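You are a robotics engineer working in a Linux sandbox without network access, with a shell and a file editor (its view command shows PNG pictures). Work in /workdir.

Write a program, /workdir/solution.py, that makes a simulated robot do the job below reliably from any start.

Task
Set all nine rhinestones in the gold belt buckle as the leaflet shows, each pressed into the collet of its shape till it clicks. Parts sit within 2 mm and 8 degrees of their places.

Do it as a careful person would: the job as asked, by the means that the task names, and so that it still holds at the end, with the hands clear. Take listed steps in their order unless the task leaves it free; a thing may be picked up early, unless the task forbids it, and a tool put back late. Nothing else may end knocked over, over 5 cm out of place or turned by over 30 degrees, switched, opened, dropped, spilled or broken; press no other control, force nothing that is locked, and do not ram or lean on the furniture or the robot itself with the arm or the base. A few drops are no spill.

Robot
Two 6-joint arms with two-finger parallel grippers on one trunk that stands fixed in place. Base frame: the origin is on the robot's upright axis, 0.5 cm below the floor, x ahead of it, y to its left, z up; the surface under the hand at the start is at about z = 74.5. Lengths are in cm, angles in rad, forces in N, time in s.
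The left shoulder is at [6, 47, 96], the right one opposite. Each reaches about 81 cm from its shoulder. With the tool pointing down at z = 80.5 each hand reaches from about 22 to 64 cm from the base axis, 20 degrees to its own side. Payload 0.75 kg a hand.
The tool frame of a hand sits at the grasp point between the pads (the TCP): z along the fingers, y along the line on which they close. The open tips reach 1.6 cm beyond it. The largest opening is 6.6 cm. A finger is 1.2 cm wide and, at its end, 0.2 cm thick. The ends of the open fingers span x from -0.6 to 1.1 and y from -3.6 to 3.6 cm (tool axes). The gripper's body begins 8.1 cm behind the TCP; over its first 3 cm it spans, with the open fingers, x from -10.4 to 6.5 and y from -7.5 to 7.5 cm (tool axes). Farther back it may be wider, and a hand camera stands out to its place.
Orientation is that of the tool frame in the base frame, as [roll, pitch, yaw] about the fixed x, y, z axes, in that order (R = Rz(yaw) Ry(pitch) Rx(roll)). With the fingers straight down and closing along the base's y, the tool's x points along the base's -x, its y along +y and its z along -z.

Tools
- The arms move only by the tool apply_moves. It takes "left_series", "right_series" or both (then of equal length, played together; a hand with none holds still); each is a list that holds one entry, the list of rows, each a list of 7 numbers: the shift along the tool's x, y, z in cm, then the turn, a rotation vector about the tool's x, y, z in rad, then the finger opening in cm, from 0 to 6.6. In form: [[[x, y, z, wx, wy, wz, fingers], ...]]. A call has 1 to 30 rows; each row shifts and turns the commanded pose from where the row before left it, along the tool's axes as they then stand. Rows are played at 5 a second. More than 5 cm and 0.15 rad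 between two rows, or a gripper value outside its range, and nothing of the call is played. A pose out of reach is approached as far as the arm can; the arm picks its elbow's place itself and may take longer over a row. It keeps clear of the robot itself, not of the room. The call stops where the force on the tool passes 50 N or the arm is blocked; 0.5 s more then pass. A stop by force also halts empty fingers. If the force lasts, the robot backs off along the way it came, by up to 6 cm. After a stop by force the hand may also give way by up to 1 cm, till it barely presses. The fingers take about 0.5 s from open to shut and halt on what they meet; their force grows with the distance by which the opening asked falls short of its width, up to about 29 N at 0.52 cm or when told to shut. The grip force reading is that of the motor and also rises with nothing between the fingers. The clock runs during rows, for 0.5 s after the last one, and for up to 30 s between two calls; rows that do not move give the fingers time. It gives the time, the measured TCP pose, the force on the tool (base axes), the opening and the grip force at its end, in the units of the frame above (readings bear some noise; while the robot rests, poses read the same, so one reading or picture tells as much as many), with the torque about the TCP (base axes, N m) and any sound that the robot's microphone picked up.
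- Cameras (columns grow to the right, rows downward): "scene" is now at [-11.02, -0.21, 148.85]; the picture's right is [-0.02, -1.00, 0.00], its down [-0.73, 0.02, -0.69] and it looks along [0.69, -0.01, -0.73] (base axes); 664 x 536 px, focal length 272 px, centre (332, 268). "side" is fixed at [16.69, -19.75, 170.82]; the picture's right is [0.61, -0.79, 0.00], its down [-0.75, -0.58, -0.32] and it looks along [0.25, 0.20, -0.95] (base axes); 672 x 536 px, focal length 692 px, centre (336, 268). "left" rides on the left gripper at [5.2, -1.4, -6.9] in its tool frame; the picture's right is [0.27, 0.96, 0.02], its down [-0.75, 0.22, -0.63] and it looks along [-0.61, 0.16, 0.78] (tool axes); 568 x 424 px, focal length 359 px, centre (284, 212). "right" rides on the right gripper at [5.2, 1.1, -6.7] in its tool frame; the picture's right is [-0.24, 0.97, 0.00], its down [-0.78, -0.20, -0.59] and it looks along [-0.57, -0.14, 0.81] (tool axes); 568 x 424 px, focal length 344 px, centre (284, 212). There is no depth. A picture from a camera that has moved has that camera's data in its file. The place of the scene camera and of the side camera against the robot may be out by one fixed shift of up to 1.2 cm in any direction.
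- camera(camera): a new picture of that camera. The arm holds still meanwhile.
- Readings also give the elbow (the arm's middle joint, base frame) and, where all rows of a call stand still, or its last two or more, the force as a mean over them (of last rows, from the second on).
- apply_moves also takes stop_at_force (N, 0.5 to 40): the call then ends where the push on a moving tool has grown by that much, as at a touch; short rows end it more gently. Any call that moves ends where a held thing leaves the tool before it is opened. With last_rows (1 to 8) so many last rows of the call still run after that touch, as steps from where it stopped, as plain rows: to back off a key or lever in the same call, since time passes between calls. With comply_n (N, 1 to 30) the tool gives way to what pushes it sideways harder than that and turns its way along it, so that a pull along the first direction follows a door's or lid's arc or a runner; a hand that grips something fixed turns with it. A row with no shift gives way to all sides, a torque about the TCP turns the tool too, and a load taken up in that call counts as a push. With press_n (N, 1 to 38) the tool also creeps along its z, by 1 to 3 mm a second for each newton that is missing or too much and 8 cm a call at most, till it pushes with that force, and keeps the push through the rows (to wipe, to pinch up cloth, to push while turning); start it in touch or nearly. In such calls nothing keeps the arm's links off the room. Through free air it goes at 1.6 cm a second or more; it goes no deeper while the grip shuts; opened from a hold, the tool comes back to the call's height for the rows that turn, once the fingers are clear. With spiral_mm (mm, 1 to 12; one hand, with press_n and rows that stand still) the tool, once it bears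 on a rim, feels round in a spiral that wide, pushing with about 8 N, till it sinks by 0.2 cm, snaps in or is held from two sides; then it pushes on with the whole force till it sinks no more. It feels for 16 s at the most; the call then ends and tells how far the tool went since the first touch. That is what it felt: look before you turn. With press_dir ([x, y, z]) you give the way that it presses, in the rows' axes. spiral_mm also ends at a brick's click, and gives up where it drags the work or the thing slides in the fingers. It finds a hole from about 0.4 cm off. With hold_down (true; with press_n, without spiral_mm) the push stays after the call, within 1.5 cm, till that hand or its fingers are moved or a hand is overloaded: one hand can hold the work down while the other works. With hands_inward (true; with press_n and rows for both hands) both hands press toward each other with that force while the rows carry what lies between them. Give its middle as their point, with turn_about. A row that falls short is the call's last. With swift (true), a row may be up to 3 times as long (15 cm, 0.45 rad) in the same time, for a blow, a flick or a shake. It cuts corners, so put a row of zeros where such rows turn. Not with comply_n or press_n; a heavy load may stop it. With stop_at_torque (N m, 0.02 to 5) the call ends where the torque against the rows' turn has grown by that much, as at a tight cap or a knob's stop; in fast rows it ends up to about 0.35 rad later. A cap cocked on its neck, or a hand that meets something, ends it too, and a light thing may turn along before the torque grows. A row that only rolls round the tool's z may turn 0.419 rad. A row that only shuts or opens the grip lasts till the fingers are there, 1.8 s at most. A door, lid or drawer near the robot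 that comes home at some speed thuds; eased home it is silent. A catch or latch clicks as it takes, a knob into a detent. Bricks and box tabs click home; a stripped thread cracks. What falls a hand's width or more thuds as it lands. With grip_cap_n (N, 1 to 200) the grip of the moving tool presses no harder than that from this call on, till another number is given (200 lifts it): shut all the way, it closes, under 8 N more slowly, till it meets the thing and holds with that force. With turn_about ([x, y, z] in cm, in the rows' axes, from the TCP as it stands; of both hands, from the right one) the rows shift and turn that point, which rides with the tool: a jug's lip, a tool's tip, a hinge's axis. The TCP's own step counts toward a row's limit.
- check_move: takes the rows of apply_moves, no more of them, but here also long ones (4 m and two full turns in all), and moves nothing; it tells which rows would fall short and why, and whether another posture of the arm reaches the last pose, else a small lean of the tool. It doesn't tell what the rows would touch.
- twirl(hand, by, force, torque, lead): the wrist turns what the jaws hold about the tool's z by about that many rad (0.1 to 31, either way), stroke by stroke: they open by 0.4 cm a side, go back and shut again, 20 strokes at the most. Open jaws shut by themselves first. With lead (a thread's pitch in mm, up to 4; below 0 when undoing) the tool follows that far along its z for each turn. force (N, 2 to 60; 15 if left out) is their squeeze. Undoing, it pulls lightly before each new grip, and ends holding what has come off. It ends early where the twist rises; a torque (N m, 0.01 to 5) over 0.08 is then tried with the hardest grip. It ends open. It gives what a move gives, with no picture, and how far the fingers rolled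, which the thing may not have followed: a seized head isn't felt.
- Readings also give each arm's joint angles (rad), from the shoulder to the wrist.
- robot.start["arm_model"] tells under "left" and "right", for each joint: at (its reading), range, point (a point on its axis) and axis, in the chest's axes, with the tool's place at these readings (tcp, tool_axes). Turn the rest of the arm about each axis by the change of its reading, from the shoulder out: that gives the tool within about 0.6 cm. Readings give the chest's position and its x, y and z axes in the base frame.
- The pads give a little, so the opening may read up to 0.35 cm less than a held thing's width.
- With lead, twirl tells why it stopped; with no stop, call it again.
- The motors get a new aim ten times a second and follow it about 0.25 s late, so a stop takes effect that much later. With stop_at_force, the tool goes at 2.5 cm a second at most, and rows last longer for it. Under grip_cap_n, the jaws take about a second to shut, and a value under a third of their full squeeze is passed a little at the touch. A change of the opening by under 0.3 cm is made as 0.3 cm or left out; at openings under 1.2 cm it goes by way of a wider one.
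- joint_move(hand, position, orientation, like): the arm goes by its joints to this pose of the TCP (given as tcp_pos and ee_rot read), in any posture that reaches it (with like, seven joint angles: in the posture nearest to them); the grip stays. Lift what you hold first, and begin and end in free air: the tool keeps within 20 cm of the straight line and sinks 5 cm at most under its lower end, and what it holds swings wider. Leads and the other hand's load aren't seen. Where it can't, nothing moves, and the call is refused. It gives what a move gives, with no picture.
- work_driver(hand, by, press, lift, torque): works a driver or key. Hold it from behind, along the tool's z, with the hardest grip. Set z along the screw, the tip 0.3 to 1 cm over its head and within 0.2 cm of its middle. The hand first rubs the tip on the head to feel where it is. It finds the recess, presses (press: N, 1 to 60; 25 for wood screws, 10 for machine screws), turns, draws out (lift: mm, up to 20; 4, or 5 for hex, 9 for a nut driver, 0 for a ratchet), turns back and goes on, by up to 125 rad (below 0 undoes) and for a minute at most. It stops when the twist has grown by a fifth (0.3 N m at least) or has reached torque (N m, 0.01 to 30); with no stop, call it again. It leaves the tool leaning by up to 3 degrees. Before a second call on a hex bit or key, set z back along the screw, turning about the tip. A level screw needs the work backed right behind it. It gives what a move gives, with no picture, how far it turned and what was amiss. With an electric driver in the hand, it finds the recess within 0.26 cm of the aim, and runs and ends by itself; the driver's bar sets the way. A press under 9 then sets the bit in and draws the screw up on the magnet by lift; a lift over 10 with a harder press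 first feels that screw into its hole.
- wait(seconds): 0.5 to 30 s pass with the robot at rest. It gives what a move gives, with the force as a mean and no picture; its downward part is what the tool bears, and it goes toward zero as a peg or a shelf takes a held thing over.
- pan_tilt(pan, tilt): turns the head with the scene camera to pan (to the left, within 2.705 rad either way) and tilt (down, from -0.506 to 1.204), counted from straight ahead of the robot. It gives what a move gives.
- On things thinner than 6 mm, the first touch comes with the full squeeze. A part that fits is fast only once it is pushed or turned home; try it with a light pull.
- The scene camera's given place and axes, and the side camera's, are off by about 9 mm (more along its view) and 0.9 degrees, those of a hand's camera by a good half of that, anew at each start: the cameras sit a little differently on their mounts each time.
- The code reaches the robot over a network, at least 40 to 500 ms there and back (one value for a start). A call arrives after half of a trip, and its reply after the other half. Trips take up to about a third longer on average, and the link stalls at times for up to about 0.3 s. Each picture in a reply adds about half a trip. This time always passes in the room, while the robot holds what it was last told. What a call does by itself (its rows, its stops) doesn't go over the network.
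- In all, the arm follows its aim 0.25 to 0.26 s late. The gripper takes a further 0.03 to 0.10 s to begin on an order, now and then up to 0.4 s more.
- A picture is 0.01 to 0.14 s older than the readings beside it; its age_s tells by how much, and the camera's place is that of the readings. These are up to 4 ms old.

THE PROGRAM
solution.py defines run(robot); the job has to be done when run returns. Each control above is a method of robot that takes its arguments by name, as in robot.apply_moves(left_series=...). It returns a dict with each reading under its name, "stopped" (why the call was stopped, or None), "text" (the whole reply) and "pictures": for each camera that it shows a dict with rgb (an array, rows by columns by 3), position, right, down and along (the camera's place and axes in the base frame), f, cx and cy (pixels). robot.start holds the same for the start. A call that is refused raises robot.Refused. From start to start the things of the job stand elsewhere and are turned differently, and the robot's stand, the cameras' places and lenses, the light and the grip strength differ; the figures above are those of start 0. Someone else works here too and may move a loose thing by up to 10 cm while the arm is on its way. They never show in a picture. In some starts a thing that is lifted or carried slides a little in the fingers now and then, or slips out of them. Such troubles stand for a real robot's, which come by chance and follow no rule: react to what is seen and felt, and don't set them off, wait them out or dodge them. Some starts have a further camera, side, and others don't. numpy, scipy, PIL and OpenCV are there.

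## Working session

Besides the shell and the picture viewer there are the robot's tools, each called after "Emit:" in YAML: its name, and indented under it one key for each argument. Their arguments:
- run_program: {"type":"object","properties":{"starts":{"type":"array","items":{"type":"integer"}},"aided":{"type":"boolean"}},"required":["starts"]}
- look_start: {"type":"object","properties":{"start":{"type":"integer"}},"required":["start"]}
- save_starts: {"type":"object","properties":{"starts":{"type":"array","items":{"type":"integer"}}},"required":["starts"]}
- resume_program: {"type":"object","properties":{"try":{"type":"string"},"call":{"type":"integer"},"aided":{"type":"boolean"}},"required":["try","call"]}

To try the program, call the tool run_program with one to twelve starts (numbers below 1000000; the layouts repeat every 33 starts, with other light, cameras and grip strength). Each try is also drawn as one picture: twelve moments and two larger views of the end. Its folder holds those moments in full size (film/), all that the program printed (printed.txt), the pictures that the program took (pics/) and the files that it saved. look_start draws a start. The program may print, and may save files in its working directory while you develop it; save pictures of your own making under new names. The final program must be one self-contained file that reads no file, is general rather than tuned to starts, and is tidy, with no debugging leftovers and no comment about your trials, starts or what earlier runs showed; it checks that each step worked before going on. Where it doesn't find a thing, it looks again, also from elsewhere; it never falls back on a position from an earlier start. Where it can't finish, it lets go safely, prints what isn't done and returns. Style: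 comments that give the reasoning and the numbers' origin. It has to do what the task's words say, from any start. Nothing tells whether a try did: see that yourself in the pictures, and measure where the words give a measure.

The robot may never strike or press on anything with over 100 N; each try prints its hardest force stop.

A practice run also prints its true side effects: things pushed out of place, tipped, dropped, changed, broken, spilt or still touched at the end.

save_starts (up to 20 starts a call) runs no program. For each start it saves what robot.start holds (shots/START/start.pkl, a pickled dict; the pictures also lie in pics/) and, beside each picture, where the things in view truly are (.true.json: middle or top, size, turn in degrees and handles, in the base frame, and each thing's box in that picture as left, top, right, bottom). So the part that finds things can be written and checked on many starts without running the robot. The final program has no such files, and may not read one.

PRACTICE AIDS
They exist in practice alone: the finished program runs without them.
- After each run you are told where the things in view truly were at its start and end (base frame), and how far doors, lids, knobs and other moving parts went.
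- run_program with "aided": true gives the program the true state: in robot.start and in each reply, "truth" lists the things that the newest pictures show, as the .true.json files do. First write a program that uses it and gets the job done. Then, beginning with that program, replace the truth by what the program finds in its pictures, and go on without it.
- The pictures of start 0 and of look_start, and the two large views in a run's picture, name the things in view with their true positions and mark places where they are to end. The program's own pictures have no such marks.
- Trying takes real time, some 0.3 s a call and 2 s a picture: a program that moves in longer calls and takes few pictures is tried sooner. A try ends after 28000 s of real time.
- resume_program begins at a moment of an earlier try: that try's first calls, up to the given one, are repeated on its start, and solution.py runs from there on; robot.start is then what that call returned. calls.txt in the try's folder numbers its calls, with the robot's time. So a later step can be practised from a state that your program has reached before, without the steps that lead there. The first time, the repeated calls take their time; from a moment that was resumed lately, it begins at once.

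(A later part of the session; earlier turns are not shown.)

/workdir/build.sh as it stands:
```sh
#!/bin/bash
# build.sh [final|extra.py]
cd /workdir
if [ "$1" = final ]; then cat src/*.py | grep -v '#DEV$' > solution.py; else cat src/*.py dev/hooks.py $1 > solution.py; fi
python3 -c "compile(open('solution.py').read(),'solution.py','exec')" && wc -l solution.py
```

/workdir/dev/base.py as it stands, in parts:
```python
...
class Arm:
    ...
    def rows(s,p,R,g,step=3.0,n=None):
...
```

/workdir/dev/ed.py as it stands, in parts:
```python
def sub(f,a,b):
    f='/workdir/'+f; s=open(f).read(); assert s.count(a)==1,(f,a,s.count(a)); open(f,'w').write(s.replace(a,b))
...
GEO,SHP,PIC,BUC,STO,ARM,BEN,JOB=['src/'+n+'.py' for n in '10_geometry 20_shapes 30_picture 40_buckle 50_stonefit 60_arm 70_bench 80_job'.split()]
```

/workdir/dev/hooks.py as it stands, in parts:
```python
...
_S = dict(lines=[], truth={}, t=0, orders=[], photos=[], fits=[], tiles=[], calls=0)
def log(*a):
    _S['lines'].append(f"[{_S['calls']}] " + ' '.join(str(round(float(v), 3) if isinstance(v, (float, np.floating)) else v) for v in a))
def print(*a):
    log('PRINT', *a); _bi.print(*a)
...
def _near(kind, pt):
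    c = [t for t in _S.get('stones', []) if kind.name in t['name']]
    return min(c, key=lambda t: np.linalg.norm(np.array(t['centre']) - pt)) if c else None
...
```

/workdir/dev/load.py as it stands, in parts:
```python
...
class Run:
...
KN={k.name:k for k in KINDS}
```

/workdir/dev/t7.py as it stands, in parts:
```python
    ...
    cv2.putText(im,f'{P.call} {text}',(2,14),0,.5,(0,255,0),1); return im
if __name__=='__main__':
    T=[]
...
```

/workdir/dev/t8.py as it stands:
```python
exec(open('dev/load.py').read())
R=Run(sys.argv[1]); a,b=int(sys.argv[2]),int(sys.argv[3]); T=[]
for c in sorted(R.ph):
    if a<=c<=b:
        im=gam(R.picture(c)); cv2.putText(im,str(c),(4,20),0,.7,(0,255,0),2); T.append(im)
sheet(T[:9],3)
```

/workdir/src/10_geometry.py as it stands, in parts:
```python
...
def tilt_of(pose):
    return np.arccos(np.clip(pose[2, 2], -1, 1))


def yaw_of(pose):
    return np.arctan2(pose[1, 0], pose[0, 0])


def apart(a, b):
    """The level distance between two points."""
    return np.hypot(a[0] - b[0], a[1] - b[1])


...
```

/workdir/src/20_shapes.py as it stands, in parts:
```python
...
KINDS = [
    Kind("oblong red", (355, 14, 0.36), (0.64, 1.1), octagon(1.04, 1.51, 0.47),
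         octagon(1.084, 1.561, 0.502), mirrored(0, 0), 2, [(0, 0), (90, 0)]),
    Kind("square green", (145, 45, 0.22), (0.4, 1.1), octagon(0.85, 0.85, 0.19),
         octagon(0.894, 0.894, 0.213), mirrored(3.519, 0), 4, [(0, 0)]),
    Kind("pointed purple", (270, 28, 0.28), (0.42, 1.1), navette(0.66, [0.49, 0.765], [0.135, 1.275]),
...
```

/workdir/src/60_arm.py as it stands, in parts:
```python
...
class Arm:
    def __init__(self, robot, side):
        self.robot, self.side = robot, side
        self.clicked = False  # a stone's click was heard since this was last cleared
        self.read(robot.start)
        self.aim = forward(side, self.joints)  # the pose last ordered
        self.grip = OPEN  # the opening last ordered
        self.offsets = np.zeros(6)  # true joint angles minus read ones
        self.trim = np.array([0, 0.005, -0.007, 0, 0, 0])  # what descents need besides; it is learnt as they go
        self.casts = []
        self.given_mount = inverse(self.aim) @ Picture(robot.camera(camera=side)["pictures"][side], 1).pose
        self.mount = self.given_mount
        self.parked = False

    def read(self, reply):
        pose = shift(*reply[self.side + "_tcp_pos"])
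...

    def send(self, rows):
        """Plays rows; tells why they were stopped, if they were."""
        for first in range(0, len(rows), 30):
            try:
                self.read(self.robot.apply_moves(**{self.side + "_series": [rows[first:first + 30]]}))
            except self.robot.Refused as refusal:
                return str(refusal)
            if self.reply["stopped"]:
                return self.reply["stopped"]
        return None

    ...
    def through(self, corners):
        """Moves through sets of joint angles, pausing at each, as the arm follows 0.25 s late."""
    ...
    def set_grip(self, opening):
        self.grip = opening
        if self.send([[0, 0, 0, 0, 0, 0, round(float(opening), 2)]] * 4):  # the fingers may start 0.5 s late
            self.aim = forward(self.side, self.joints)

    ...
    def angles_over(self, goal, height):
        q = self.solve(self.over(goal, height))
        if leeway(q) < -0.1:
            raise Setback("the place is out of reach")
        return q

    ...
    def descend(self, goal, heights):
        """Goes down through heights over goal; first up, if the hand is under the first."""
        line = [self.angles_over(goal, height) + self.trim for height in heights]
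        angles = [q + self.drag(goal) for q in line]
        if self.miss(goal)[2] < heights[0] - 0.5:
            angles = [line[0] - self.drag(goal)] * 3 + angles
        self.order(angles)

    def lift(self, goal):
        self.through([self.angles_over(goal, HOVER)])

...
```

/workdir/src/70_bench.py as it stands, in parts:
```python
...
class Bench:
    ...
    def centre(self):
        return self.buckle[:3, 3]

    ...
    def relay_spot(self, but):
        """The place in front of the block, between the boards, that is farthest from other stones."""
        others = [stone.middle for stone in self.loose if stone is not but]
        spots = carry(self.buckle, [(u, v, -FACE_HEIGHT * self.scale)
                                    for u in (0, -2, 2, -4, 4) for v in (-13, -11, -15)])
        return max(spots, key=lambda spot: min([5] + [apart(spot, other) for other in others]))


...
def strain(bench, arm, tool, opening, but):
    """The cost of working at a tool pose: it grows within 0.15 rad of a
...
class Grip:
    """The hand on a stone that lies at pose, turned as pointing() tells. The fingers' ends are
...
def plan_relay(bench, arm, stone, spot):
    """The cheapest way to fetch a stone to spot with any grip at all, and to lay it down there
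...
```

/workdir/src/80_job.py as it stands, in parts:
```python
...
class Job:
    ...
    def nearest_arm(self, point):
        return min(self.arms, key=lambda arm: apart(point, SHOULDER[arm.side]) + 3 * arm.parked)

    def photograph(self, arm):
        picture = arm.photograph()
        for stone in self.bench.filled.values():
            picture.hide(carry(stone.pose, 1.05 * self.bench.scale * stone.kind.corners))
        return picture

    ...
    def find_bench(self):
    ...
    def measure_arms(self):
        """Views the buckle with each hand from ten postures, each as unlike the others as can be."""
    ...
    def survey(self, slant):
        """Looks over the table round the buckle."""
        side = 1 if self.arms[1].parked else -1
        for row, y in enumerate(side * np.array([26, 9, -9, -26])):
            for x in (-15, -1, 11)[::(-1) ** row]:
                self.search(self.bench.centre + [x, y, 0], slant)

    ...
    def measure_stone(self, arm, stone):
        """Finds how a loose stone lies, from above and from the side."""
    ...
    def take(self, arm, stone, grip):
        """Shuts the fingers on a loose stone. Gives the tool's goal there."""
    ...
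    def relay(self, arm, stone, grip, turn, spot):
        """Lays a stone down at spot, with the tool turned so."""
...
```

```bash
cd /workdir && awk -F'[][]' '$2>=283 && $2<=298' runs/016_start3/log.txt | grep -vE "calibrated|noted|lying" | sed 's/array//g; s/np.float64//g; s/  */ /g' | cut -c1-250 | head -70; python3 - <<'E'
exec(open('dev/load.py').read())
R=Run('016_start3')
last=None
for c in sorted(R.ph):
    st=[(t['centre'],t['yaw']) for t in (R.ph[c]['stones'] or []) if 'purple' in t['name'] and t['centre'][0]>55]
    if st and st!=last and c<360: print(c,st); last=st
print(R.buckle[:3,3],np.degrees(yaw_of(R.buckle)),R.leaflet[:3,3],np.degrees(yaw_of(R.leaflet)))
E
python3 dev/t8.py 016_start3 283 356
```

```text
[283] == advance pointed purple [59.852 0.444 74.007] t 715.3
[289] measure pointed purple [59.95 0.4 73.78] tilt 0.0 misfit 0.22 | err [-0.15 -0.1 -0.02] -0.0 true tilt 0
[289] direct 45.068 right (6.5625, 0) lean 42.0
[289] relay left [((7.4), ([ 3.02, -0.52, 0.41, 0.13, 0.3 , 0.89])), ((9.5), ([ 3.04, -0.45, 0.58, 0.05, 0.24, 0.85])), ((5.3), ([-0.26, 0.6 , -0.26, -0.15, 0.26, 0.7 ])), ((8.1), ([ 2.53, -0.66, 0.12, 0.06, 0.5 , 0.88]))]
[289] relay right [((5.7), ([ 0.47, 0.65, 0.23, -0. , 0.33, 0.9 ])), ((5.9), ([ 0.61, 0.68, 0.34, -0.04, 0.27, 0.67])), ((10.6), ([ 3.39, -0.55, -0.44, 0.24, 0.4 , 0.7 ])), ((6.5), ([ 3.76, -0.68, -0.19, 0.25, 0.47, 0.86]))]
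[292] settle 0 [-0.01 0.079 -0.128] [ 3. 5. -4. 1. -3. 2.]
[293] before pointed purple [59.93 0.43 73.79] tilt 0.0 misfit 0.219 | err [-0.17 -0.07 -0.01] 0.7 true tilt 0
[294] settle 0 [ 0.203 0.327 -0.029] [ 3. 5. -4. 1. -3. 2.]
[295] settle 1 [-0.122 -0.196 0.003] [ -2. 4. -0. 0. -11. 1.]
[296] settle 2 [-0.051 -0.013 0.005] [ 1. 3. 1. 2. -9. -1.]
[297] gripped 0.0 2.683 [-0.074 -0.076 -0.095] [-5.84 5.37 2.17] [-0.784 1.216 0.691 0.255 0.583 2.468]
[297] PRINT Trying again: the fingers didn't shut on the stone
[297] == advance pointed purple [39.204 0.77 73.767] t 754.9
10 [([60.1, 0.5, 73.8], -18.0)]
300 [([64.3, -1.0, 73.8], -146.0)]
[50.042  2.003 75.844] -83.90148327576212 [14.409 -2.028 -2.7  ] -84.89331223155874
```

View /workdir/dev/m.png

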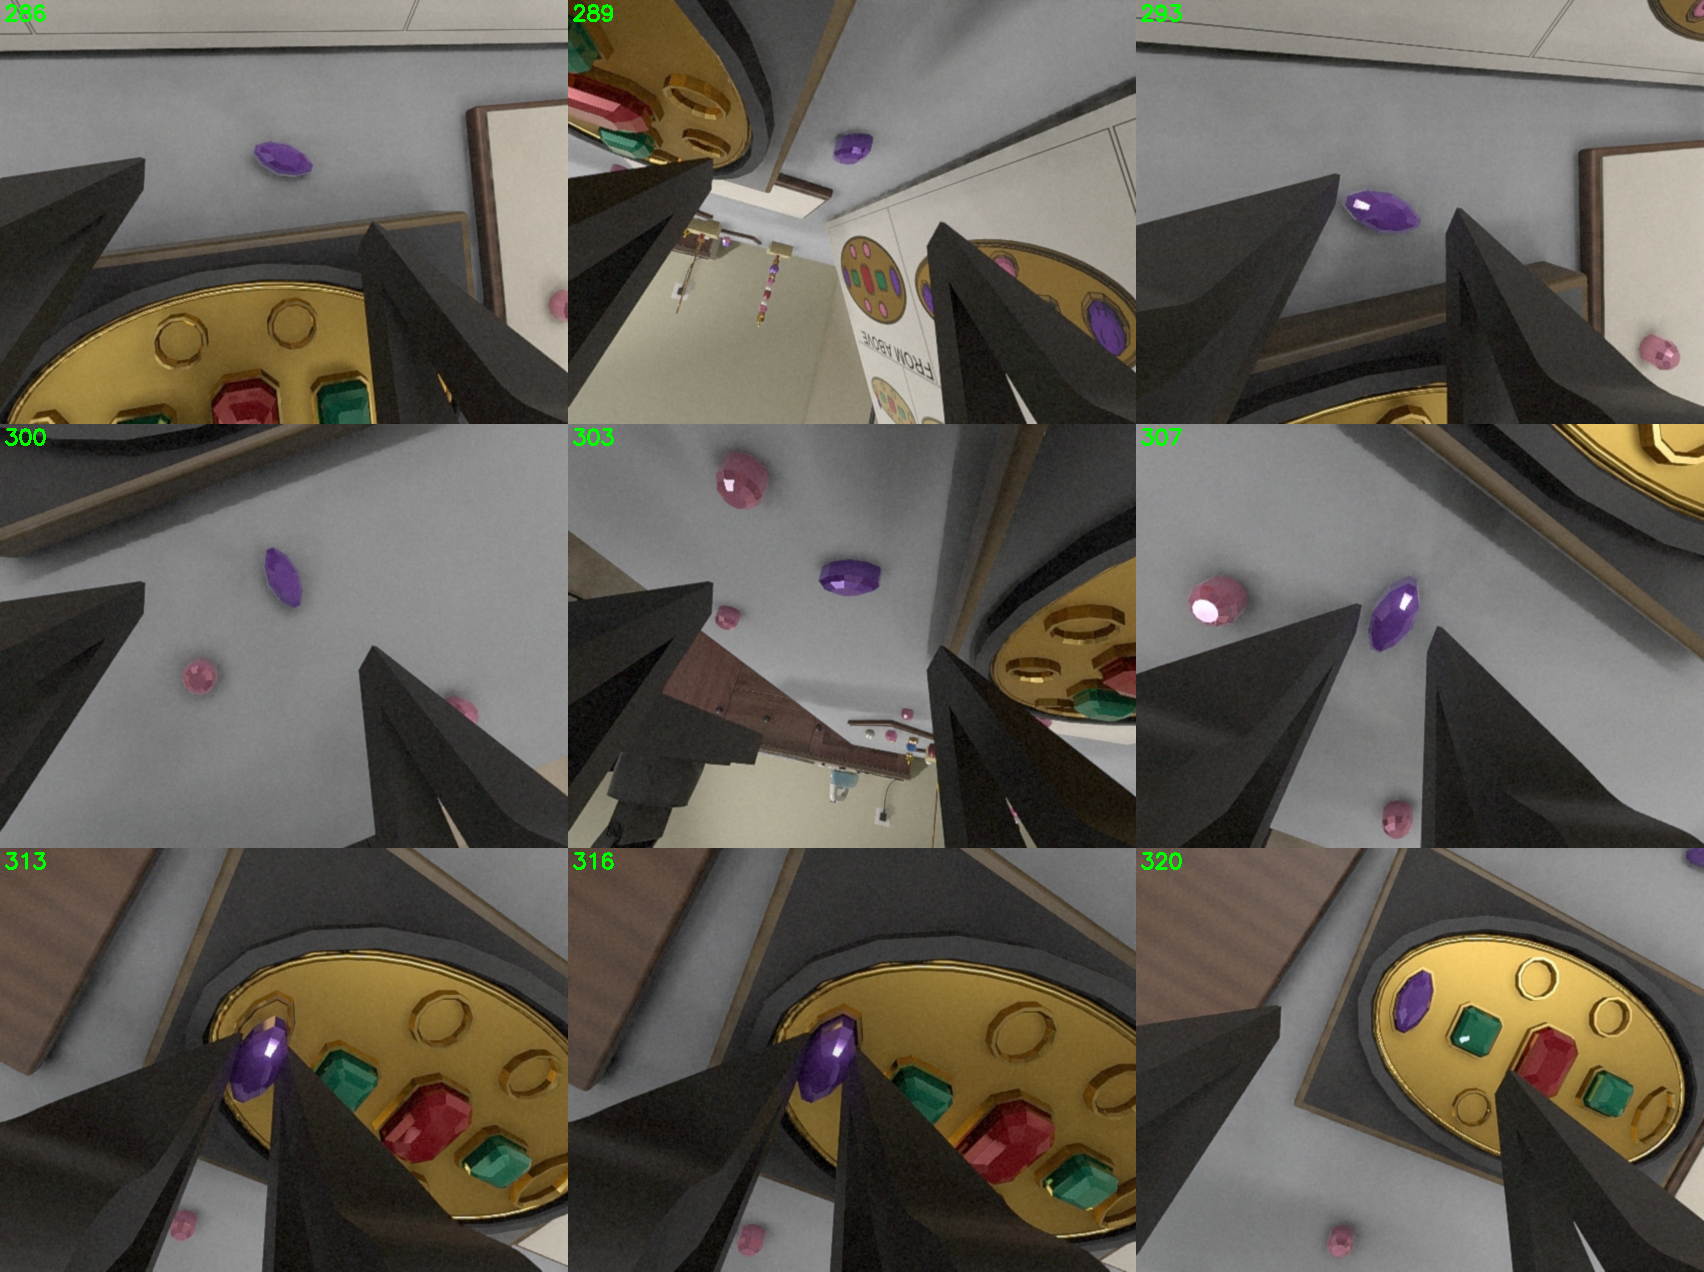

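```bash
cd /workdir && cat dev/ed.py; python3 - <<'E'
exec(open('dev/ed.py').read())
sub(ARM,'''    def send(self, rows):
        """Plays rows; tells why they were stopped, if they were."""
        for first in range(0, len(rows), 30):
            try:
                self.read(self.robot.apply_moves(**{self.side + "_series": [rows[first:first + 30]]}))''','''    def send(self, rows, **options):
        """Plays rows; tells why they were stopped, if they were."""
        for first in range(0, len(rows), 30):
            try:
                self.read(self.robot.apply_moves(**{self.side + "_series": [rows[first:first + 30]]}, **options))''')
sub(ARM,'''        if self.send([[0, 0, 0, 0, 0, 0, round(float(opening), 2)]] * 4):  # the fingers may start 0.5 s late''','''        rows = [[0, 0, 0, 0, 0, 0, round(float(opening), 2)]] * 4  # the fingers may start 0.5 s late
        if self.send(rows, grip_cap_n=self.cap):''')
sub(ARM,"        self.parked = False\n","        self.parked = False\n        self.cap = 200\n")
E
cat > dev/x_grip.py <<'E'

def _work(self):
    self.find_bench(); self.measure_arms(); self.survey(0.0)
    bench=self.bench; rng=np.random.default_rng(int(abs(bench.centre[0])*1e5)); out=[]
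    for n in range(44):
        kind=KINDS[[2,2,2,2,1,3,2,0][n%8]]
        c=[s for s in bench.loose if s.kind is kind and s.doubts<2 and apart(s.middle,bench.centre)<25]
        if not c: continue
        stone=min(c,key=lambda s:apart(s.middle,bench.centre-[13,0,0]))
        arm=self.nearest_arm(stone.middle)
        try:
            self.measure_stone(arm,stone)
            if tilt_of(stone.pose)>0.1 or apart(stone.middle,bench.centre-[13,0,0])>8:
                spot=bench.relay_spot(stone)
                cost,arm,grip,turn=min((plan_relay(bench,a,stone,spot) for a in self.arms),key=lambda p:p[0]); arm.cap=5
                log('RELAY',cost)
                self.relay(arm,stone,grip,turn,spot); continue
            for _ in range(3000):
                x=[rng.uniform(0,2*np.pi),rng.choice([-1,1,1])*rng.uniform(0.3,0.8),rng.uniform(-.55,.55),0,rng.uniform(.15,.45),0.9]
                grip=Grip(bench,kind,stone.pose,*x)
                if strain(bench,arm,grip.tool,grip.opening,stone)<0.3: break
            else: stone.doubts+=1; continue
            arm.cap=float(rng.choice([3,3,7,7,200]))
            rec=dict(kind=kind.name,x=x,cap=arm.cap,pose=stone.pose,call=_S['calls'],width=grip.width,scale=bench.scale); out.append(rec)
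            t0=_near(kind,stone.middle); rec['t0']=t0
            try:
                goal=self.take(arm,stone,grip)
            except Setback as e:
                rec['fail']=str(e); goal=grip.tool
            rec.update(pose=stone.pose,tool=arm.tool,o1=arm.opening,f=arm.reply[arm.side+'_gripper_force'])
            try:
                if arm.holding:
                    arm.through([arm.angles_over(goal,1.5)]); rec['o2']=arm.opening
                    q=arm.joints; arm.through([q+[.02,0,0,0,0,.1],q-[.02,0,0,0,0,.1],q]); rec['o3']=arm.opening
                    p=arm.photograph(); rec['t1']=_near(kind,stone.middle); rec['tool1']=arm.tool
                    arm.descend(goal,[1,.5,0])
            except Setback as e: rec['fail']=str(e)
            arm.set_grip(grip.opening); arm.lift(goal); arm.photograph(); rec['t2']=_near(kind,stone.middle)
            log('TRIAL',kind.name,np.degrees([(x[0]-np.pi/2-yaw_of(rec['pose'])+np.pi/2)%np.pi-np.pi/2,x[1],x[2]]).round(),round(x[4],2),arm.cap,rec['f'],rec['o1'],rec.get('o3'),rec.get('fail'))
            stone.measured=False; stone.tried=[]
        except Setback as e:
            print(e)
        _pk.dump(out,open('trials.pkl','wb'))
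Job.work=_work
E
./build.sh dev/x_grip.py
```

```text
def sub(f,a,b):
    f='/workdir/'+f; s=open(f).read(); assert s.count(a)==1,(f,a,s.count(a)); open(f,'w').write(s.replace(a,b))
def between(f,a,b,new):
    f='/workdir/'+f; s=open(f).read(); assert s.count(a)==1,(f,a,s.count(a)); i=s.index(a); j=s.index(b,i); open(f,'w').write(s[:i]+new+s[j:])
GEO,SHP,PIC,BUC,STO,ARM,BEN,JOB=['src/'+n+'.py' for n in '10_geometry 20_shapes 30_picture 40_buckle 50_stonefit 60_arm 70_bench 80_job'.split()]
1562 solution.py
```

Emit:
run_program:
  starts: [1,2,5,9,11,12]
  aided: true

```text
start 1: the program ran to its end; ended at 2017 s after 891 calls; force stops 0; side effects: none; picture: runs/017_start1/film.png
truly, at the start (base frame, cm): oblong red rhinestone middle [46.0, 16.5, 75.0], turned 156.0 degrees; square green rhinestone middle [58.9, -29.5, 73.9], turned -24.0 degrees; square green rhinestone middle [40.4, 20.7, 75.0], turned -154.0 degrees; pointed purple rhinestone middle [37.3, -17.6, 73.9], turned 156.0 degrees; pointed purple rhinestone middle [38.8, 26.4, 73.9], turned -118.0 degrees; round pink rhinestone middle [56.4, -7.1, 73.9], turned -19.0 degrees; round pink rhinestone middle [39.7, -28.2, 73.9], turned -134.0 degrees; round pink rhinestone middle [36.6, -1.2, 73.9], turned -110.0 degrees; round pink rhinestone middle [31.9, -21.5, 73.9], turned 98.0 degrees; stone board middle [40.3, 16.7, 73.8], turned -81.0 degrees; gold belt buckle middle [46.6, 0.6, 75.9], turned -83.0 degrees; stone board middle [50.0, -18.6, 73.8], turned 57.0 degrees
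truly, at the end (base frame, cm): oblong red rhinestone middle [37.0, 3.6, 73.9], turned 59.0 degrees; square green rhinestone middle [58.9, -29.5, 73.9], turned -24.0 degrees; square green rhinestone middle [34.2, -4.2, 73.9], turned 59.0 degrees; pointed purple rhinestone middle [28.7, -0.9, 73.9], turned -110.0 degrees; pointed purple rhinestone middle [38.8, 26.4, 73.9], turned -118.0 degrees; round pink rhinestone middle [56.4, -7.1, 73.9], turned -19.0 degrees; round pink rhinestone middle [39.7, -28.2, 73.9], turned -134.0 degrees; round pink rhinestone middle [36.8, -0.7, 73.9], turned -84.0 degrees; round pink rhinestone middle [31.9, -21.5, 73.9], turned 98.0 degrees; round cream bead middle [46.9, -42.7, 74.9], turned -90.0 degrees; faceted pink bead middle [46.9, -37.8, 75.0], turned -90.0 degrees; gold spacer bead middle [51.7, -42.7, 74.7], turned -90.0 degrees; gold spacer bead middle [51.7, -37.8, 74.7], turned -90.0 degrees; bead board middle [51.7, -40.2, 73.8], turned -90.0 degrees; bare gold stem middle [52.2, -57.2, 82.6], turned -83.0 degrees; faceted blue bead middle [56.4, -42.7, 75.0], turned -90.0 degrees
Not done: 1 of the oblong red stones
Not done: 2 of the square green stones
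Not done: 2 of the pointed purple stones
Not done: 4 of the round pink stones

start 2: the program ran to its end; ended at 1894 s after 891 calls; force stops 0; side effects: none; picture: runs/017_start2/film.png
truly, at the start (base frame, cm): oblong red rhinestone middle [33.7, 21.4, 74.9], turned 145.0 degrees; square green rhinestone middle [34.8, 7.7, 73.9], turned -116.0 degrees; square green rhinestone middle [50.9, -15.7, 73.9], turned -164.0 degrees; pointed purple rhinestone middle [33.6, -2.9, 73.9], turned 86.0 degrees; pointed purple rhinestone middle [29.6, 12.1, 73.9], turned 128.0 degrees; round pink rhinestone middle [27.3, 2.2, 73.9], turned 28.0 degrees; round pink rhinestone middle [53.1, -3.2, 73.9], turned -72.0 degrees; round pink rhinestone middle [38.1, -21.5, 74.9], turned 85.0 degrees; round pink rhinestone middle [24.1, -3.3, 73.9], turned -168.0 degrees; gold belt buckle middle [43.3, 0.2, 76.1], turned -102.0 degrees; stone board middle [30.4, -20.3, 73.8], turned -127.0 degrees; stone board middle [40.3, 17.3, 73.8], turned -108.0 degrees; red barrel bead middle [41.1, -33.4, 75.2], turned -72.0 degrees; leaflet middle [67.1, -11.0, 86.5], turned -100.0 degrees; gold spacer bead middle [36.5, -34.8, 74.7], turned -72.0 degrees; faceted pink bead middle [31.9, -36.3, 75.0], turned -72.0 degrees
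truly, at the end (base frame, cm): oblong red rhinestone middle [29.3, 7.3, 73.9], turned -90.0 degrees; square green rhinestone middle [33.0, 4.4, 73.9], turned -174.0 degrees; square green rhinestone middle [50.9, -15.7, 73.9], turned -164.0 degrees; pointed purple rhinestone middle [34.5, -2.5, 73.9], turned -121.0 degrees; pointed purple rhinestone middle [29.6, 12.1, 73.9], turned 128.0 degrees; round pink rhinestone middle [27.0, 2.3, 73.9], turned 25.0 degrees; round pink rhinestone middle [53.1, -3.2, 73.9], turned -72.0 degrees; round pink rhinestone middle [38.1, -21.5, 74.9], turned 85.0 degrees; round pink rhinestone middle [24.1, -3.3, 73.9], turned -168.0 degrees; round cream bead middle [33.5, -41.1, 74.9], turned -72.0 degrees; bare gold stem middle [29.1, -56.1, 82.8], turned -102.0 degrees; faceted pink bead middle [31.9, -36.3, 75.0], turned -72.0 degrees; gold spacer bead middle [38.1, -39.6, 74.7], turned -72.0 degrees; gold spacer bead middle [36.5, -34.8, 74.7], turned -72.0 degrees; bead board middle [37.3, -37.2, 73.8], turned -72.0 degrees; faceted blue bead middle [42.7, -38.1, 75.0], turned -72.0 degrees
the oblong red stone isn't where it was
the stone slipped out of the fingers
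Not done: 1 of the oblong red stones
Not done: 2 of the square green stones
Not done: 2 of the pointed purple stones
Not done: 4 of the round pink stones

start 5: the program ran to its end; ended at 1614 s after 783 calls; force stops 0; side effects: none; picture: runs/017_start5/film.png
truly, at the start (base frame, cm): oblong red rhinestone middle [50.1, 12.1, 75.0], turned 120.0 degrees; square green rhinestone middle [49.6, -26.3, 75.0], turned 160.0 degrees; square green rhinestone middle [27.4, -8.4, 74.1], turned -66.0 degrees; pointed purple rhinestone middle [33.4, -31.5, 74.1], turned -27.0 degrees; pointed purple rhinestone middle [28.5, 9.5, 74.1], turned -95.0 degrees; round pink rhinestone middle [53.7, 20.1, 74.1], turned 150.0 degrees; round pink rhinestone middle [53.3, -34.6, 74.1], turned -56.0 degrees; round pink rhinestone middle [52.0, -38.5, 74.1], turned -46.0 degrees; round pink rhinestone middle [48.0, -36.3, 74.1], turned -154.0 degrees; stone board middle [50.0, -23.5, 73.9], turned -95.0 degrees; stone board middle [41.8, 10.4, 73.9], turned -88.0 degrees; red barrel bead middle [40.7, -45.2, 75.3], turned -33.0 degrees; faceted blue bead middle [44.8, -47.8, 75.1], turned -33.0 degrees; gold belt buckle middle [45.6, -6.8, 76.1], turned -85.0 degrees; gold spacer bead middle [38.2, -49.1, 74.8], turned -33.0 degrees; gold spacer bead middle [42.3, -51.8, 74.8], turned -33.0 degrees
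truly, at the end (base frame, cm): oblong red rhinestone middle [35.7, -7.5, 74.1], turned 27.0 degrees; square green rhinestone middle [49.6, -26.3, 75.0], turned 160.0 degrees; square green rhinestone middle [31.2, -12.2, 74.1], turned -97.0 degrees; pointed purple rhinestone middle [33.4, -31.5, 74.1], turned -27.0 degrees; pointed purple rhinestone middle [31.4, -1.7, 74.1], turned -88.0 degrees; round pink rhinestone middle [53.7, 20.1, 74.1], turned 150.0 degrees; round pink rhinestone middle [53.3, -34.6, 74.1], turned -56.0 degrees; round pink rhinestone middle [52.0, -38.5, 74.1], turned -46.0 degrees; round pink rhinestone middle [48.0, -36.3, 74.1], turned -154.0 degrees; red barrel bead middle [40.7, -45.2, 75.3], turned -33.0 degrees; gold spacer bead middle [38.2, -49.1, 74.8], turned -33.0 degrees; faceted pink bead middle [35.6, -53.1, 75.1], turned -33.0 degrees; bead board middle [40.2, -50.4, 73.9], turned -33.0 degrees; faceted blue bead middle [44.8, -47.8, 75.1], turned -33.0 degrees; gold spacer bead middle [42.3, -51.8, 74.8], turned -33.0 degrees; round cream bead middle [39.8, -55.7, 75.0], turned -33.0 degrees
the pointed purple stone isn't where it was
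the pointed purple stone isn't where it was
Not done: 1 of the oblong red stones
Not done: 2 of the square green stones
Not done: 2 of the pointed purple stones
Not done: 4 of the round pink stones

start 9: the program ran to its end; ended at 1920 s after 847 calls; force stops 3, the hardest at 66 N; side effects: none; picture: runs/017_start9/film.png
truly, at the start (base frame, cm): oblong red rhinestone middle [30.1, 18.3, 73.7], turned -151.0 degrees; square green rhinestone middle [30.7, -5.7, 73.7], turned -179.0 degrees; square green rhinestone middle [53.2, 14.1, 73.7], turned -130.0 degrees; pointed purple rhinestone middle [44.9, 36.0, 74.7], turned 77.0 degrees; pointed purple rhinestone middle [34.6, -6.6, 74.7], turned -116.0 degrees; round pink rhinestone middle [37.8, -12.9, 74.7], turned -4.0 degrees; round pink rhinestone middle [56.3, -1.8, 73.7], turned -31.0 degrees; round pink rhinestone middle [31.7, 11.2, 73.7], turned 47.0 degrees; round pink rhinestone middle [56.9, -7.1, 73.7], turned -131.0 degrees; gold belt buckle middle [43.5, 10.9, 75.8], turned -77.0 degrees; stone board middle [40.0, 33.2, 73.6], turned 118.0 degrees; stone board middle [42.6, -7.3, 73.6], turned 100.0 degrees; leaflet middle [68.0, 16.3, 85.4], turned -80.0 degrees; red barrel bead middle [50.2, -23.0, 75.0], turned -47.0 degrees; gold spacer bead middle [46.8, -26.2, 74.4], turned -47.0 degrees; bead board middle [48.4, -28.0, 73.6], turned -47.0 degrees
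truly, at the end (base frame, cm): oblong red rhinestone middle [34.8, 5.9, 73.7], turned 85.0 degrees; square green rhinestone middle [29.3, 6.0, 73.7], turned 135.0 degrees; square green rhinestone middle [53.2, 14.1, 73.7], turned -130.0 degrees; pointed purple rhinestone middle [44.9, 36.0, 74.7], turned 77.0 degrees; pointed purple rhinestone middle [35.1, 11.6, 73.8], turned 55.0 degrees; round pink rhinestone middle [37.8, -12.9, 74.7], turned -4.0 degrees; round pink rhinestone middle [56.3, -1.8, 73.7], turned -31.0 degrees; round pink rhinestone middle [31.7, 12.7, 73.7], turned 83.0 degrees; round pink rhinestone middle [56.9, -7.1, 73.7], turned -131.0 degrees; stone board middle [40.0, 33.2, 73.6], turned 118.0 degrees; faceted pink bead middle [43.4, -29.4, 74.8], turned -47.0 degrees; round cream bead middle [46.7, -32.9, 74.7], turned -47.0 degrees; bare gold stem middle [54.5, -46.1, 82.7], turned -77.0 degrees; gold spacer bead middle [46.8, -26.2, 74.4], turned -47.0 degrees; cream pearl stud middle [44.3, 63.0, 75.4], turned -43.0 degrees; gold spacer bead middle [50.1, -29.7, 74.4], turned -47.0 degrees
the pointed purple stone isn't where it was
the left arm stopped: stopped in row 5 (left hand): the force on the tool passed its limit at 60 N (the readings are from after the stop); the commanded pose is now the measured one
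the left arm stopped: stopped in row 5 (left hand): the force on the tool passed its limit at 66 N (the readings are from after the stop); the commanded pose is now the measured one
the left arm stopped: stopped in row 2 (left hand): the force on the tool passed its limit at 54 N (the readings are from after the stop); the commanded pose is now the measured one
the stone slipped out of the fingers
the pointed purple stone isn't where it was
Not done: 1 of the oblong red stones
Not done: 2 of the square green stones
Not done: 2 of the pointed purple stones
Not done: 4 of the round pink stones

start 11: the program ran to its end; ended at 1958 s after 832 calls; force stops 0; side effects: none; picture: runs/017_start11/film.png
truly, at the start (base frame, cm): oblong red rhinestone middle [27.3, -9.2, 74.8], turned 176.0 degrees; square green rhinestone middle [41.4, -27.8, 75.7], turned 168.0 degrees; square green rhinestone middle [32.2, -12.8, 74.8], turned 73.0 degrees; pointed purple rhinestone middle [29.6, -17.9, 74.8], turned -177.0 degrees; pointed purple rhinestone middle [26.4, 1.3, 74.8], turned 141.0 degrees; round pink rhinestone middle [26.8, -4.2, 74.8], turned -70.0 degrees; round pink rhinestone middle [33.8, -16.7, 74.8], turned 135.0 degrees; round pink rhinestone middle [51.5, -27.0, 74.8], turned 105.0 degrees; round pink rhinestone middle [44.6, -20.0, 74.8], turned 100.0 degrees; stone board middle [38.8, 10.6, 74.7], turned -84.0 degrees; gold belt buckle middle [42.6, -8.1, 76.9], turned -84.0 degrees; stone board middle [41.6, -29.5, 74.7], turned -82.0 degrees; faceted pink bead middle [43.2, -49.6, 76.0], turned -113.0 degrees; leaflet middle [67.7, -8.4, 88.1], turned -72.0 degrees; round cream bead middle [41.2, -54.4, 75.9], turned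 -113.0 degrees; bead board middle [46.8, -54.0, 74.7], turned -113.0 degrees
truly, at the end (base frame, cm): oblong red rhinestone middle [25.4, -10.0, 74.8], turned -166.0 degrees; square green rhinestone middle [41.4, -27.8, 75.7], turned 168.0 degrees; square green rhinestone middle [32.2, -12.8, 74.8], turned 74.0 degrees; pointed purple rhinestone middle [29.6, -17.9, 74.8], turned -177.0 degrees; pointed purple rhinestone middle [27.7, -4.8, 74.8], turned 169.0 degrees; round pink rhinestone middle [26.5, -3.5, 74.8], turned -55.0 degrees; round pink rhinestone middle [30.3, -21.5, 74.8], turned 135.0 degrees; round pink rhinestone middle [51.5, -27.0, 74.8], turned 105.0 degrees; round pink rhinestone middle [44.6, -20.0, 74.8], turned 100.0 degrees; cream pearl stud middle [40.5, 52.8, 76.4], turned -139.0 degrees; pink crystal stud middle [43.6, 49.2, 76.5], turned -139.0 degrees; faceted pink bead middle [43.2, -49.6, 76.0], turned -113.0 degrees; cream pearl stud middle [46.7, 45.6, 76.4], turned -139.0 degrees; round cream bead middle [41.2, -54.4, 75.9], turned -113.0 degrees; stone board middle [41.6, -29.5, 74.7], turned -82.0 degrees; gold spacer bead middle [47.8, -51.6, 75.6], turned -113.0 degrees
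the pointed purple stone isn't where it was
Not done: 1 of the oblong red stones
Not done: 2 of the square green stones
Not done: 2 of the pointed purple stones
Not done: 4 of the round pink stones

start 12: the program ran to its end; ended at 1788 s after 860 calls; force stops 1, the hardest at 54 N; side effects: none; picture: runs/017_start12/film.png
truly, at the start (base frame, cm): oblong red rhinestone middle [40.2, -0.2, 75.7], turned 103.0 degrees; square green rhinestone middle [26.5, -11.9, 74.8], turned 119.0 degrees; square green rhinestone middle [29.2, -7.1, 74.8], turned -30.0 degrees; pointed purple rhinestone middle [52.5, -18.0, 74.8], turned 124.0 degrees; pointed purple rhinestone middle [35.7, 6.3, 75.7], turned 112.0 degrees; round pink rhinestone middle [27.7, 1.2, 74.8], turned 120.0 degrees; round pink rhinestone middle [48.3, -31.0, 74.8], turned -42.0 degrees; round pink rhinestone middle [23.5, -42.1, 74.8], turned 99.0 degrees; round pink rhinestone middle [29.0, -24.8, 74.8], turned 112.0 degrees; stone board middle [40.9, 2.7, 74.6], turned -92.0 degrees; gold belt buckle middle [41.1, -17.4, 76.9], turned -101.0 degrees; stone board middle [36.1, -34.4, 74.6], turned -93.0 degrees; faceted pink bead middle [32.9, -48.8, 75.9], turned -140.0 degrees; gold spacer bead middle [36.1, -52.6, 75.6], turned -140.0 degrees; red barrel bead middle [39.3, -56.4, 76.1], turned -140.0 degrees; round cream bead middle [28.9, -52.1, 75.8], turned -140.0 degrees
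truly, at the end (base frame, cm): oblong red rhinestone middle [32.9, -12.5, 74.8], turned 121.0 degrees; square green rhinestone middle [27.0, -12.2, 74.8], turned 75.0 degrees; square green rhinestone middle [29.2, -7.1, 74.8], turned -30.0 degrees; pointed purple rhinestone middle [33.5, -14.4, 74.8], turned 81.0 degrees; pointed purple rhinestone middle [35.7, 6.3, 75.7], turned 112.0 degrees; round pink rhinestone middle [27.7, 1.2, 74.8], turned 120.0 degrees; round pink rhinestone middle [48.3, -31.0, 74.8], turned -42.0 degrees; round pink rhinestone middle [23.5, -42.1, 74.8], turned 99.0 degrees; round pink rhinestone middle [28.9, -24.9, 74.8], turned 111.0 degrees; faceted pink bead middle [32.9, -48.8, 75.9], turned -140.0 degrees; round cream bead middle [28.9, -52.1, 75.8], turned -140.0 degrees; gold spacer bead middle [36.1, -52.6, 75.6], turned -140.0 degrees; stone board middle [36.1, -34.4, 74.6], turned -93.0 degrees; gold spacer bead middle [32.1, -55.9, 75.6], turned -140.0 degrees; bead board middle [34.1, -54.3, 74.6], turned -140.0 degrees; red barrel bead middle [39.3, -56.4, 76.1], turned -140.0 degrees
the stone slipped out of the fingers
the stone slipped out of the fingers
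the stone slipped out of the fingers
the stone slipped out of the fingers
the pointed purple stone isn't where it was
the stone slipped out of the fingers
Not done: 1 of the oblong red stones
Not done: 2 of the square green stones
Not done: 2 of the pointed purple stones
Not done: 4 of the round pink stones
```

```bash
cd /workdir; cat > dev/t9.py <<'E'
exec(open('dev/load.py').read())
rows=[]
for f in sorted(glob.glob('runs/017_*/trials.pkl')):
    for r in pickle.load(open(f,'rb')):
        if 'o1' not in r: continue
        k=KN[r['kind']]; x=r['x']; r['run']=f.split('_start')[1].split('/')[0]
        per=2*np.pi/len(k.turns); r['rel']=np.degrees((x[0]-np.pi/2-yaw_of(r['pose'])+per/2)%per-per/2)
        r['ok']=r.get('o3',0)>0.7 and r['t1']['centre'][2]>r['t0']['centre'][2]+0.6
        r['moved']=np.linalg.norm(np.subtract(r['t2']['centre'],r['t0']['centre'])) if 't2' in r else -1
        rows.append(r)
if __name__=='__main__':
  for kind in KN:
    R=sorted([r for r in rows if r['kind']==kind],key=lambda r:abs(r['rel']))
    print(kind,len(R),sum(r['ok'] for r in R))
    out=[]
    for r in R:
        x=r['x']
        if r['ok'] and 'purple' not in kind: continue
        out.append('%s r%3.0f l%3.0f o%3.0f h%.2f c%3d %.2f m%.1f%s'%('ok' if r['ok'] else 'XX',abs(r['rel']),np.degrees(x[1]),np.degrees(x[2])*np.sign(r['rel']),x[4],r['cap'],r['o1'],r['moved'],' t%2d'%r['t1']['tilt'] if r['ok'] else ' '+(r.get('fail') or '')[4:14]))
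    for i in range(0,len(out),3): print(' | '.join(o.ljust(50) for o in out[i:i+3]))
E
python3 dev/t9.py
```

```text
oblong red 23 10
XX r  1 l 26 o 28 h0.16 c  3 1.91 m0.5 right arm   | XX r  7 l 17 o 28 h0.42 c  7 1.14 m1.0             | XX r 12 l 40 o 27 h0.33 c200 0.00 m0.9 fingers di 
XX r 33 l-40 o  3 h0.17 c  3 3.72 m1.1             | XX r 33 l 37 o 23 h0.43 c  3 1.74 m0.4 right arm   | XX r 35 l-20 o  2 h0.34 c  7 2.89 m2.1 right arm  
XX r 35 l-33 o 27 h0.36 c  7 0.00 m0.8 fingers di  | XX r 37 l-29 o 20 h0.35 c  7 0.00 m0.5 fingers di  | XX r 64 l 21 o-23 h0.26 c  7 0.00 m1.1 fingers di 
XX r 82 l 25 o 15 h0.20 c  3 3.00 m0.4 right arm   | XX r 85 l-38 o 12 h0.37 c  7 2.93 m0.1 left arm s  | XX r 87 l-22 o 25 h0.43 c  3 0.05 m1.1 fingers di 
XX r 88 l 18 o  9 h0.43 c  3 2.73 m0.5 left arm s 
square green 25 22
XX r 11 l 24 o-25 h0.44 c  7 1.39 m0.6 right arm   | XX r 12 l 25 o 24 h0.18 c  7 1.65 m0.4 right arm   | XX r 43 l-22 o-22 h0.45 c  7 1.72 m0.2 right arm  
pointed purple 154 120
ok r  0 l-27 o 28 h0.44 c  3 1.28 m0.1 t 3         | ok r  2 l-43 o -8 h0.34 c200 1.18 m0.1 t 8         | ok r  2 l-23 o  3 h0.18 c  7 1.23 m0.0 t 5        
ok r  2 l 35 o 10 h0.36 c  7 1.30 m0.1 t 4         | ok r  2 l-33 o 11 h0.24 c200 1.25 m0.1 t 1         | ok r  2 l 27 o 12 h0.23 c200 1.30 m0.1 t 5        
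ok r  3 l-24 o-25 h0.18 c  7 1.38 m0.1 t 5         | ok r  3 l-22 o 12 h0.44 c200 1.18 m0.2 t 8         | ok r  3 l 29 o 25 h0.23 c200 1.25 m0.1 t 3        
ok r  3 l 21 o 16 h0.15 c  7 1.38 m0.1 t 5         | ok r  4 l 27 o 28 h0.41 c  7 1.12 m0.2 t 5         | ok r  5 l 22 o  5 h0.31 c200 1.18 m0.1 t 6        
ok r  5 l 42 o  0 h0.32 c  3 1.30 m0.0 t 4         | ok r  5 l 21 o  7 h0.35 c  7 1.30 m0.1 t 3         | ok r  5 l 34 o -8 h0.41 c  7 1.30 m0.1 t 3        
ok r  5 l-31 o  5 h0.35 c  7 1.32 m0.2 t 3         | ok r  5 l-22 o-13 h0.24 c  3 1.38 m0.1 t 4         | ok r  6 l-28 o -5 h0.24 c  3 1.25 m0.1 t10        
ok r  6 l 26 o-18 h0.40 c  3 1.38 m0.1 t 5         | ok r  6 l-23 o -5 h0.30 c200 1.18 m0.1 t 1         | ok r  7 l-27 o-26 h0.33 c  7 1.36 m0.2 t11        
ok r  7 l-23 o 12 h0.32 c  7 1.25 m0.1 t 4         | ok r  7 l-39 o 22 h0.38 c  3 1.32 m0.2 t 6         | ok r  8 l 39 o 19 h0.17 c  7 1.40 m0.0 t 3        
ok r  9 l-22 o 27 h0.44 c  7 1.25 m0.1 t 3         | ok r  9 l 22 o -3 h0.15 c  7 1.30 m0.1 t 3         | ok r  9 l 33 o-11 h0.36 c200 1.19 m0.2 t13        
ok r 10 l-41 o  5 h0.20 c  3 1.35 m0.1 t 4         | ok r 10 l-29 o  7 h0.37 c  3 1.31 m0.1 t 4         | ok r 10 l 28 o -8 h0.35 c  3 1.33 m0.1 t 4        
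ok r 10 l-25 o -3 h0.22 c  3 1.31 m0.1 t 4         | ok r 10 l 21 o-29 h0.41 c  3 1.22 m0.1 t 3         | ok r 11 l-21 o-20 h0.30 c  3 1.36 m0.1 t 1        
ok r 11 l 17 o -7 h0.16 c200 1.26 m0.0 t 5         | ok r 11 l-19 o 17 h0.30 c200 1.18 m0.1 t16         | XX r 12 l-38 o -7 h0.28 c  7 2.27 m0.0 nger met s 
ok r 12 l-18 o  2 h0.26 c200 1.18 m0.1 t 3         | ok r 13 l-18 o 10 h0.25 c  3 1.38 m0.1 t 4         | ok r 14 l 28 o  7 h0.22 c  7 1.23 m0.0 t 2        
ok r 15 l-22 o 11 h0.17 c  7 1.29 m0.1 t 4         | ok r 15 l 34 o 22 h0.34 c  7 1.35 m0.0 t 6         | ok r 15 l-20 o -3 h0.39 c  7 1.23 m0.1 t 3        
ok r 15 l-25 o -0 h0.36 c  3 1.29 m0.1 t 4         | XX r 17 l-28 o 27 h0.17 c  7 1.32 m0.6 right arm   | ok r 18 l 20 o 26 h0.28 c  7 1.20 m0.2 t 3        
XX r 18 l 36 o-31 h0.24 c200 1.09 m0.6 right arm   | XX r 18 l 19 o-31 h0.30 c  7 1.18 m1.3 right arm   | ok r 20 l 18 o-28 h0.38 c  7 1.25 m0.1 t 3        
ok r 20 l 33 o 11 h0.44 c  3 1.30 m0.1 t 3         | ok r 20 l-20 o -1 h0.35 c200 1.16 m0.2 t 6         | ok r 23 l 26 o-12 h0.37 c200 1.38 m0.1 t 1        
ok r 24 l 23 o 19 h0.37 c  3 1.43 m0.1 t 3         | ok r 24 l-21 o-20 h0.27 c  3 1.44 m0.1 t 4         | ok r 25 l 22 o 12 h0.15 c  7 1.47 m0.1 t 4        
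ok r 25 l 21 o  6 h0.34 c  7 1.30 m0.0 t 4         | XX r 25 l 30 o-23 h0.24 c200 1.22 m1.0 right arm   | ok r 26 l 18 o -7 h0.36 c  7 1.23 m0.3 t11        
ok r 26 l 34 o  5 h0.31 c  7 1.25 m0.3 t 3         | ok r 26 l-44 o -3 h0.27 c  3 1.31 m0.2 t 3         | ok r 26 l-17 o-13 h0.27 c  7 1.53 m0.0 t 4        
XX r 26 l 27 o-23 h0.24 c  3 1.40 m0.4 right arm   | ok r 27 l-33 o  1 h0.24 c  7 1.54 m0.1 t 4         | ok r 27 l 18 o 14 h0.23 c  7 1.38 m0.2 t 3        
ok r 28 l 30 o -4 h0.19 c  3 1.56 m0.1 t 3         | ok r 28 l 24 o  9 h0.26 c  7 1.56 m0.1 t 3         | ok r 28 l-43 o -9 h0.28 c  7 1.53 m0.0 t 4        
ok r 28 l 24 o-25 h0.21 c  7 1.35 m0.1 t21         | ok r 29 l 34 o-21 h0.34 c  3 1.31 m0.1 t 4         | ok r 29 l 33 o 27 h0.33 c  7 1.15 m0.2 t 3        
ok r 30 l-26 o  4 h0.21 c  7 1.23 m0.0 t 2         | ok r 30 l 20 o  5 h0.42 c  3 1.59 m0.0 t 5         | ok r 30 l 20 o-11 h0.30 c  3 1.25 m0.1 t 8        
ok r 32 l-25 o -3 h0.33 c200 1.20 m0.2 t 4         | ok r 32 l-31 o  2 h0.43 c  7 1.41 m0.0 t 4         | ok r 33 l-19 o 12 h0.33 c  7 1.23 m0.1 t11        
ok r 33 l 19 o -8 h0.25 c200 1.27 m0.3 t 2         | ok r 34 l-37 o 24 h0.27 c  7 1.29 m0.1 t 2         | ok r 34 l 30 o-21 h0.17 c  7 1.20 m0.4 t20        
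XX r 35 l 27 o 29 h0.33 c  7 1.12 m0.7 right arm   | ok r 36 l-46 o -2 h0.45 c  3 1.38 m0.0 t 4         | XX r 36 l 29 o -8 h0.18 c  3 2.29 m3.3            
XX r 37 l-31 o 22 h0.36 c  7 0.00 m2.1 fingers di  | ok r 39 l 21 o  1 h0.44 c  3 1.25 m0.2 t 3         | ok r 40 l-18 o-26 h0.21 c200 1.36 m0.2 t 5        
ok r 41 l 23 o 11 h0.28 c  3 1.82 m0.0 t 3         | ok r 41 l-29 o 12 h0.24 c  3 1.25 m0.4 t 5         | ok r 42 l-24 o-11 h0.27 c  7 1.27 m0.7 t 4        
ok r 44 l 24 o-21 h0.29 c  3 1.39 m0.2 t 4         | ok r 44 l-33 o 26 h0.21 c  3 1.43 m0.3 t 4         | ok r 46 l-21 o -6 h0.33 c  7 1.22 m0.4 t 3        
ok r 47 l 28 o 11 h0.18 c  3 1.72 m0.2 t 4         | ok r 47 l-43 o  8 h0.17 c200 1.77 m0.1 t 4         | ok r 47 l 19 o 25 h0.32 c  7 1.59 m0.3 t 6        
ok r 47 l 24 o -7 h0.32 c  3 1.32 m0.2 t 3         | ok r 49 l-21 o -1 h0.39 c  7 1.93 m0.0 t 3         | XX r 49 l 22 o-23 h0.28 c200 0.00 m2.9 fingers di 
ok r 49 l-23 o  3 h0.22 c200 1.77 m0.1 t 4         | ok r 49 l 41 o -4 h0.22 c200 1.16 m0.7 t 9         | ok r 49 l 25 o-17 h0.32 c  7 1.30 m0.2 t13        
ok r 50 l 24 o-14 h0.33 c  3 1.79 m0.1 t 3         | ok r 50 l-42 o-18 h0.22 c  3 1.74 m0.4 t 3         | ok r 51 l-18 o-12 h0.24 c  7 1.39 m0.4 t 4        
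ok r 51 l 26 o  2 h0.31 c  7 1.23 m0.1 t 4         | ok r 53 l-30 o-19 h0.25 c  7 1.59 m0.2 t 5         | XX r 54 l-38 o-22 h0.39 c  3 0.00 m1.1 fingers di 
ok r 54 l-23 o  8 h0.38 c  3 1.61 m0.1 t 4         | ok r 54 l-30 o 20 h0.41 c200 1.16 m0.4 t 4         | ok r 54 l-19 o 14 h0.19 c  7 1.91 m0.1 t 5        
XX r 57 l-28 o-12 h0.41 c  7 2.92 m0.0 nger met s  | ok r 57 l 22 o 21 h0.24 c  3 2.01 m0.2 t 4         | ok r 59 l-27 o  3 h0.27 c200 1.18 m0.1 t 6        
ok r 59 l 27 o 11 h0.32 c200 1.47 m0.4 t 8         | ok r 61 l 18 o 21 h0.38 c  7 1.10 m0.1 t 4         | ok r 62 l-26 o-17 h0.18 c  7 1.25 m0.3 t14        
XX r 62 l 21 o-28 h0.40 c  7 0.01 m0.8 fingers di  | ok r 62 l 26 o 16 h0.36 c  3 2.22 m0.3 t 4         | ok r 63 l 18 o  3 h0.28 c200 0.91 m1.2 t 4        
ok r 63 l-36 o -2 h0.32 c  7 1.22 m0.8 t 5         | XX r 65 l 41 o -7 h0.36 c  7 0.00 m2.4 fingers di  | XX r 66 l-22 o 11 h0.40 c  7 1.27 m1.7 right arm  
XX r 66 l-25 o  8 h0.40 c200 0.00 m4.5 fingers di  | ok r 66 l 40 o  2 h0.20 c  7 2.40 m0.1 t 2         | XX r 67 l 23 o-16 h0.19 c  7 2.00 m3.1 left arm s 
XX r 67 l 22 o 30 h0.42 c200 0.00 m0.7 fingers di  | ok r 67 l 17 o  9 h0.22 c  7 2.37 m0.1 t 4         | XX r 68 l 24 o -3 h0.42 c  7 0.00 m3.8 fingers di 
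ok r 68 l 23 o 15 h0.20 c  7 1.49 m0.5 t 3         | XX r 69 l 29 o 15 h0.31 c  3 0.00 m3.9 fingers di  | XX r 69 l 24 o-16 h0.40 c  3 0.00 m2.0 fingers di 
XX r 70 l 22 o 18 h0.39 c200 0.00 m3.8 fingers di  | ok r 70 l 27 o  5 h0.31 c  7 2.49 m0.1 t 3         | XX r 72 l 18 o-25 h0.30 c  3 3.39 m0.4            
XX r 72 l 23 o 13 h0.30 c  3 0.00 m2.2 fingers di  | ok r 73 l 25 o  3 h0.20 c200 2.46 m0.1 t 4         | XX r 73 l-28 o-14 h0.41 c  7 0.07 m3.2 fingers di 
XX r 73 l 20 o 26 h0.37 c  7 1.23 m0.4             | ok r 76 l 21 o  2 h0.28 c200 2.38 m0.2 t 5         | ok r 76 l 30 o 20 h0.24 c  7 1.59 m0.2 t 3        
XX r 77 l-38 o 20 h0.35 c  3 0.00 m1.4 fingers di  | ok r 78 l 25 o -7 h0.18 c200 2.44 m0.3 t 4         | XX r 78 l 35 o 25 h0.31 c  7 0.00 m0.9 fingers di 
XX r 79 l 25 o 14 h0.39 c  3 0.99 m2.4             | ok r 79 l 19 o 10 h0.38 c  7 2.55 m0.2 t 4         | XX r 79 l 30 o-28 h0.36 c  3 0.08 m1.2 fingers di 
XX r 80 l 40 o-29 h0.28 c  7 0.00 m1.3 fingers di  | XX r 80 l 22 o 15 h0.33 c  7 0.03 m1.6 fingers di  | ok r 82 l 20 o -7 h0.25 c  7 2.60 m0.1 t 4        
XX r 83 l 22 o 24 h0.32 c  3 0.00 m0.8 fingers di  | ok r 85 l-23 o -1 h0.34 c  7 2.48 m0.0 t 5         | ok r 86 l 17 o  3 h0.39 c200 2.50 m0.1 t 4        
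XX r 86 l-30 o 23 h0.42 c  3 0.00 m0.8 fingers di  | ok r 87 l 41 o -6 h0.19 c  3 2.55 m0.1 t 3         | ok r 88 l 18 o  6 h0.16 c  7 2.51 m0.1 t 5        
ok r 90 l-17 o -3 h0.38 c200 2.52 m0.1 t 3        
round pink 22 20
XX r  1 l-38 o-26 h0.27 c  7 0.00 m1.1 fingers di  | XX r 12 l 25 o 17 h0.42 c  3 0.00 m1.2 fingers di 
```

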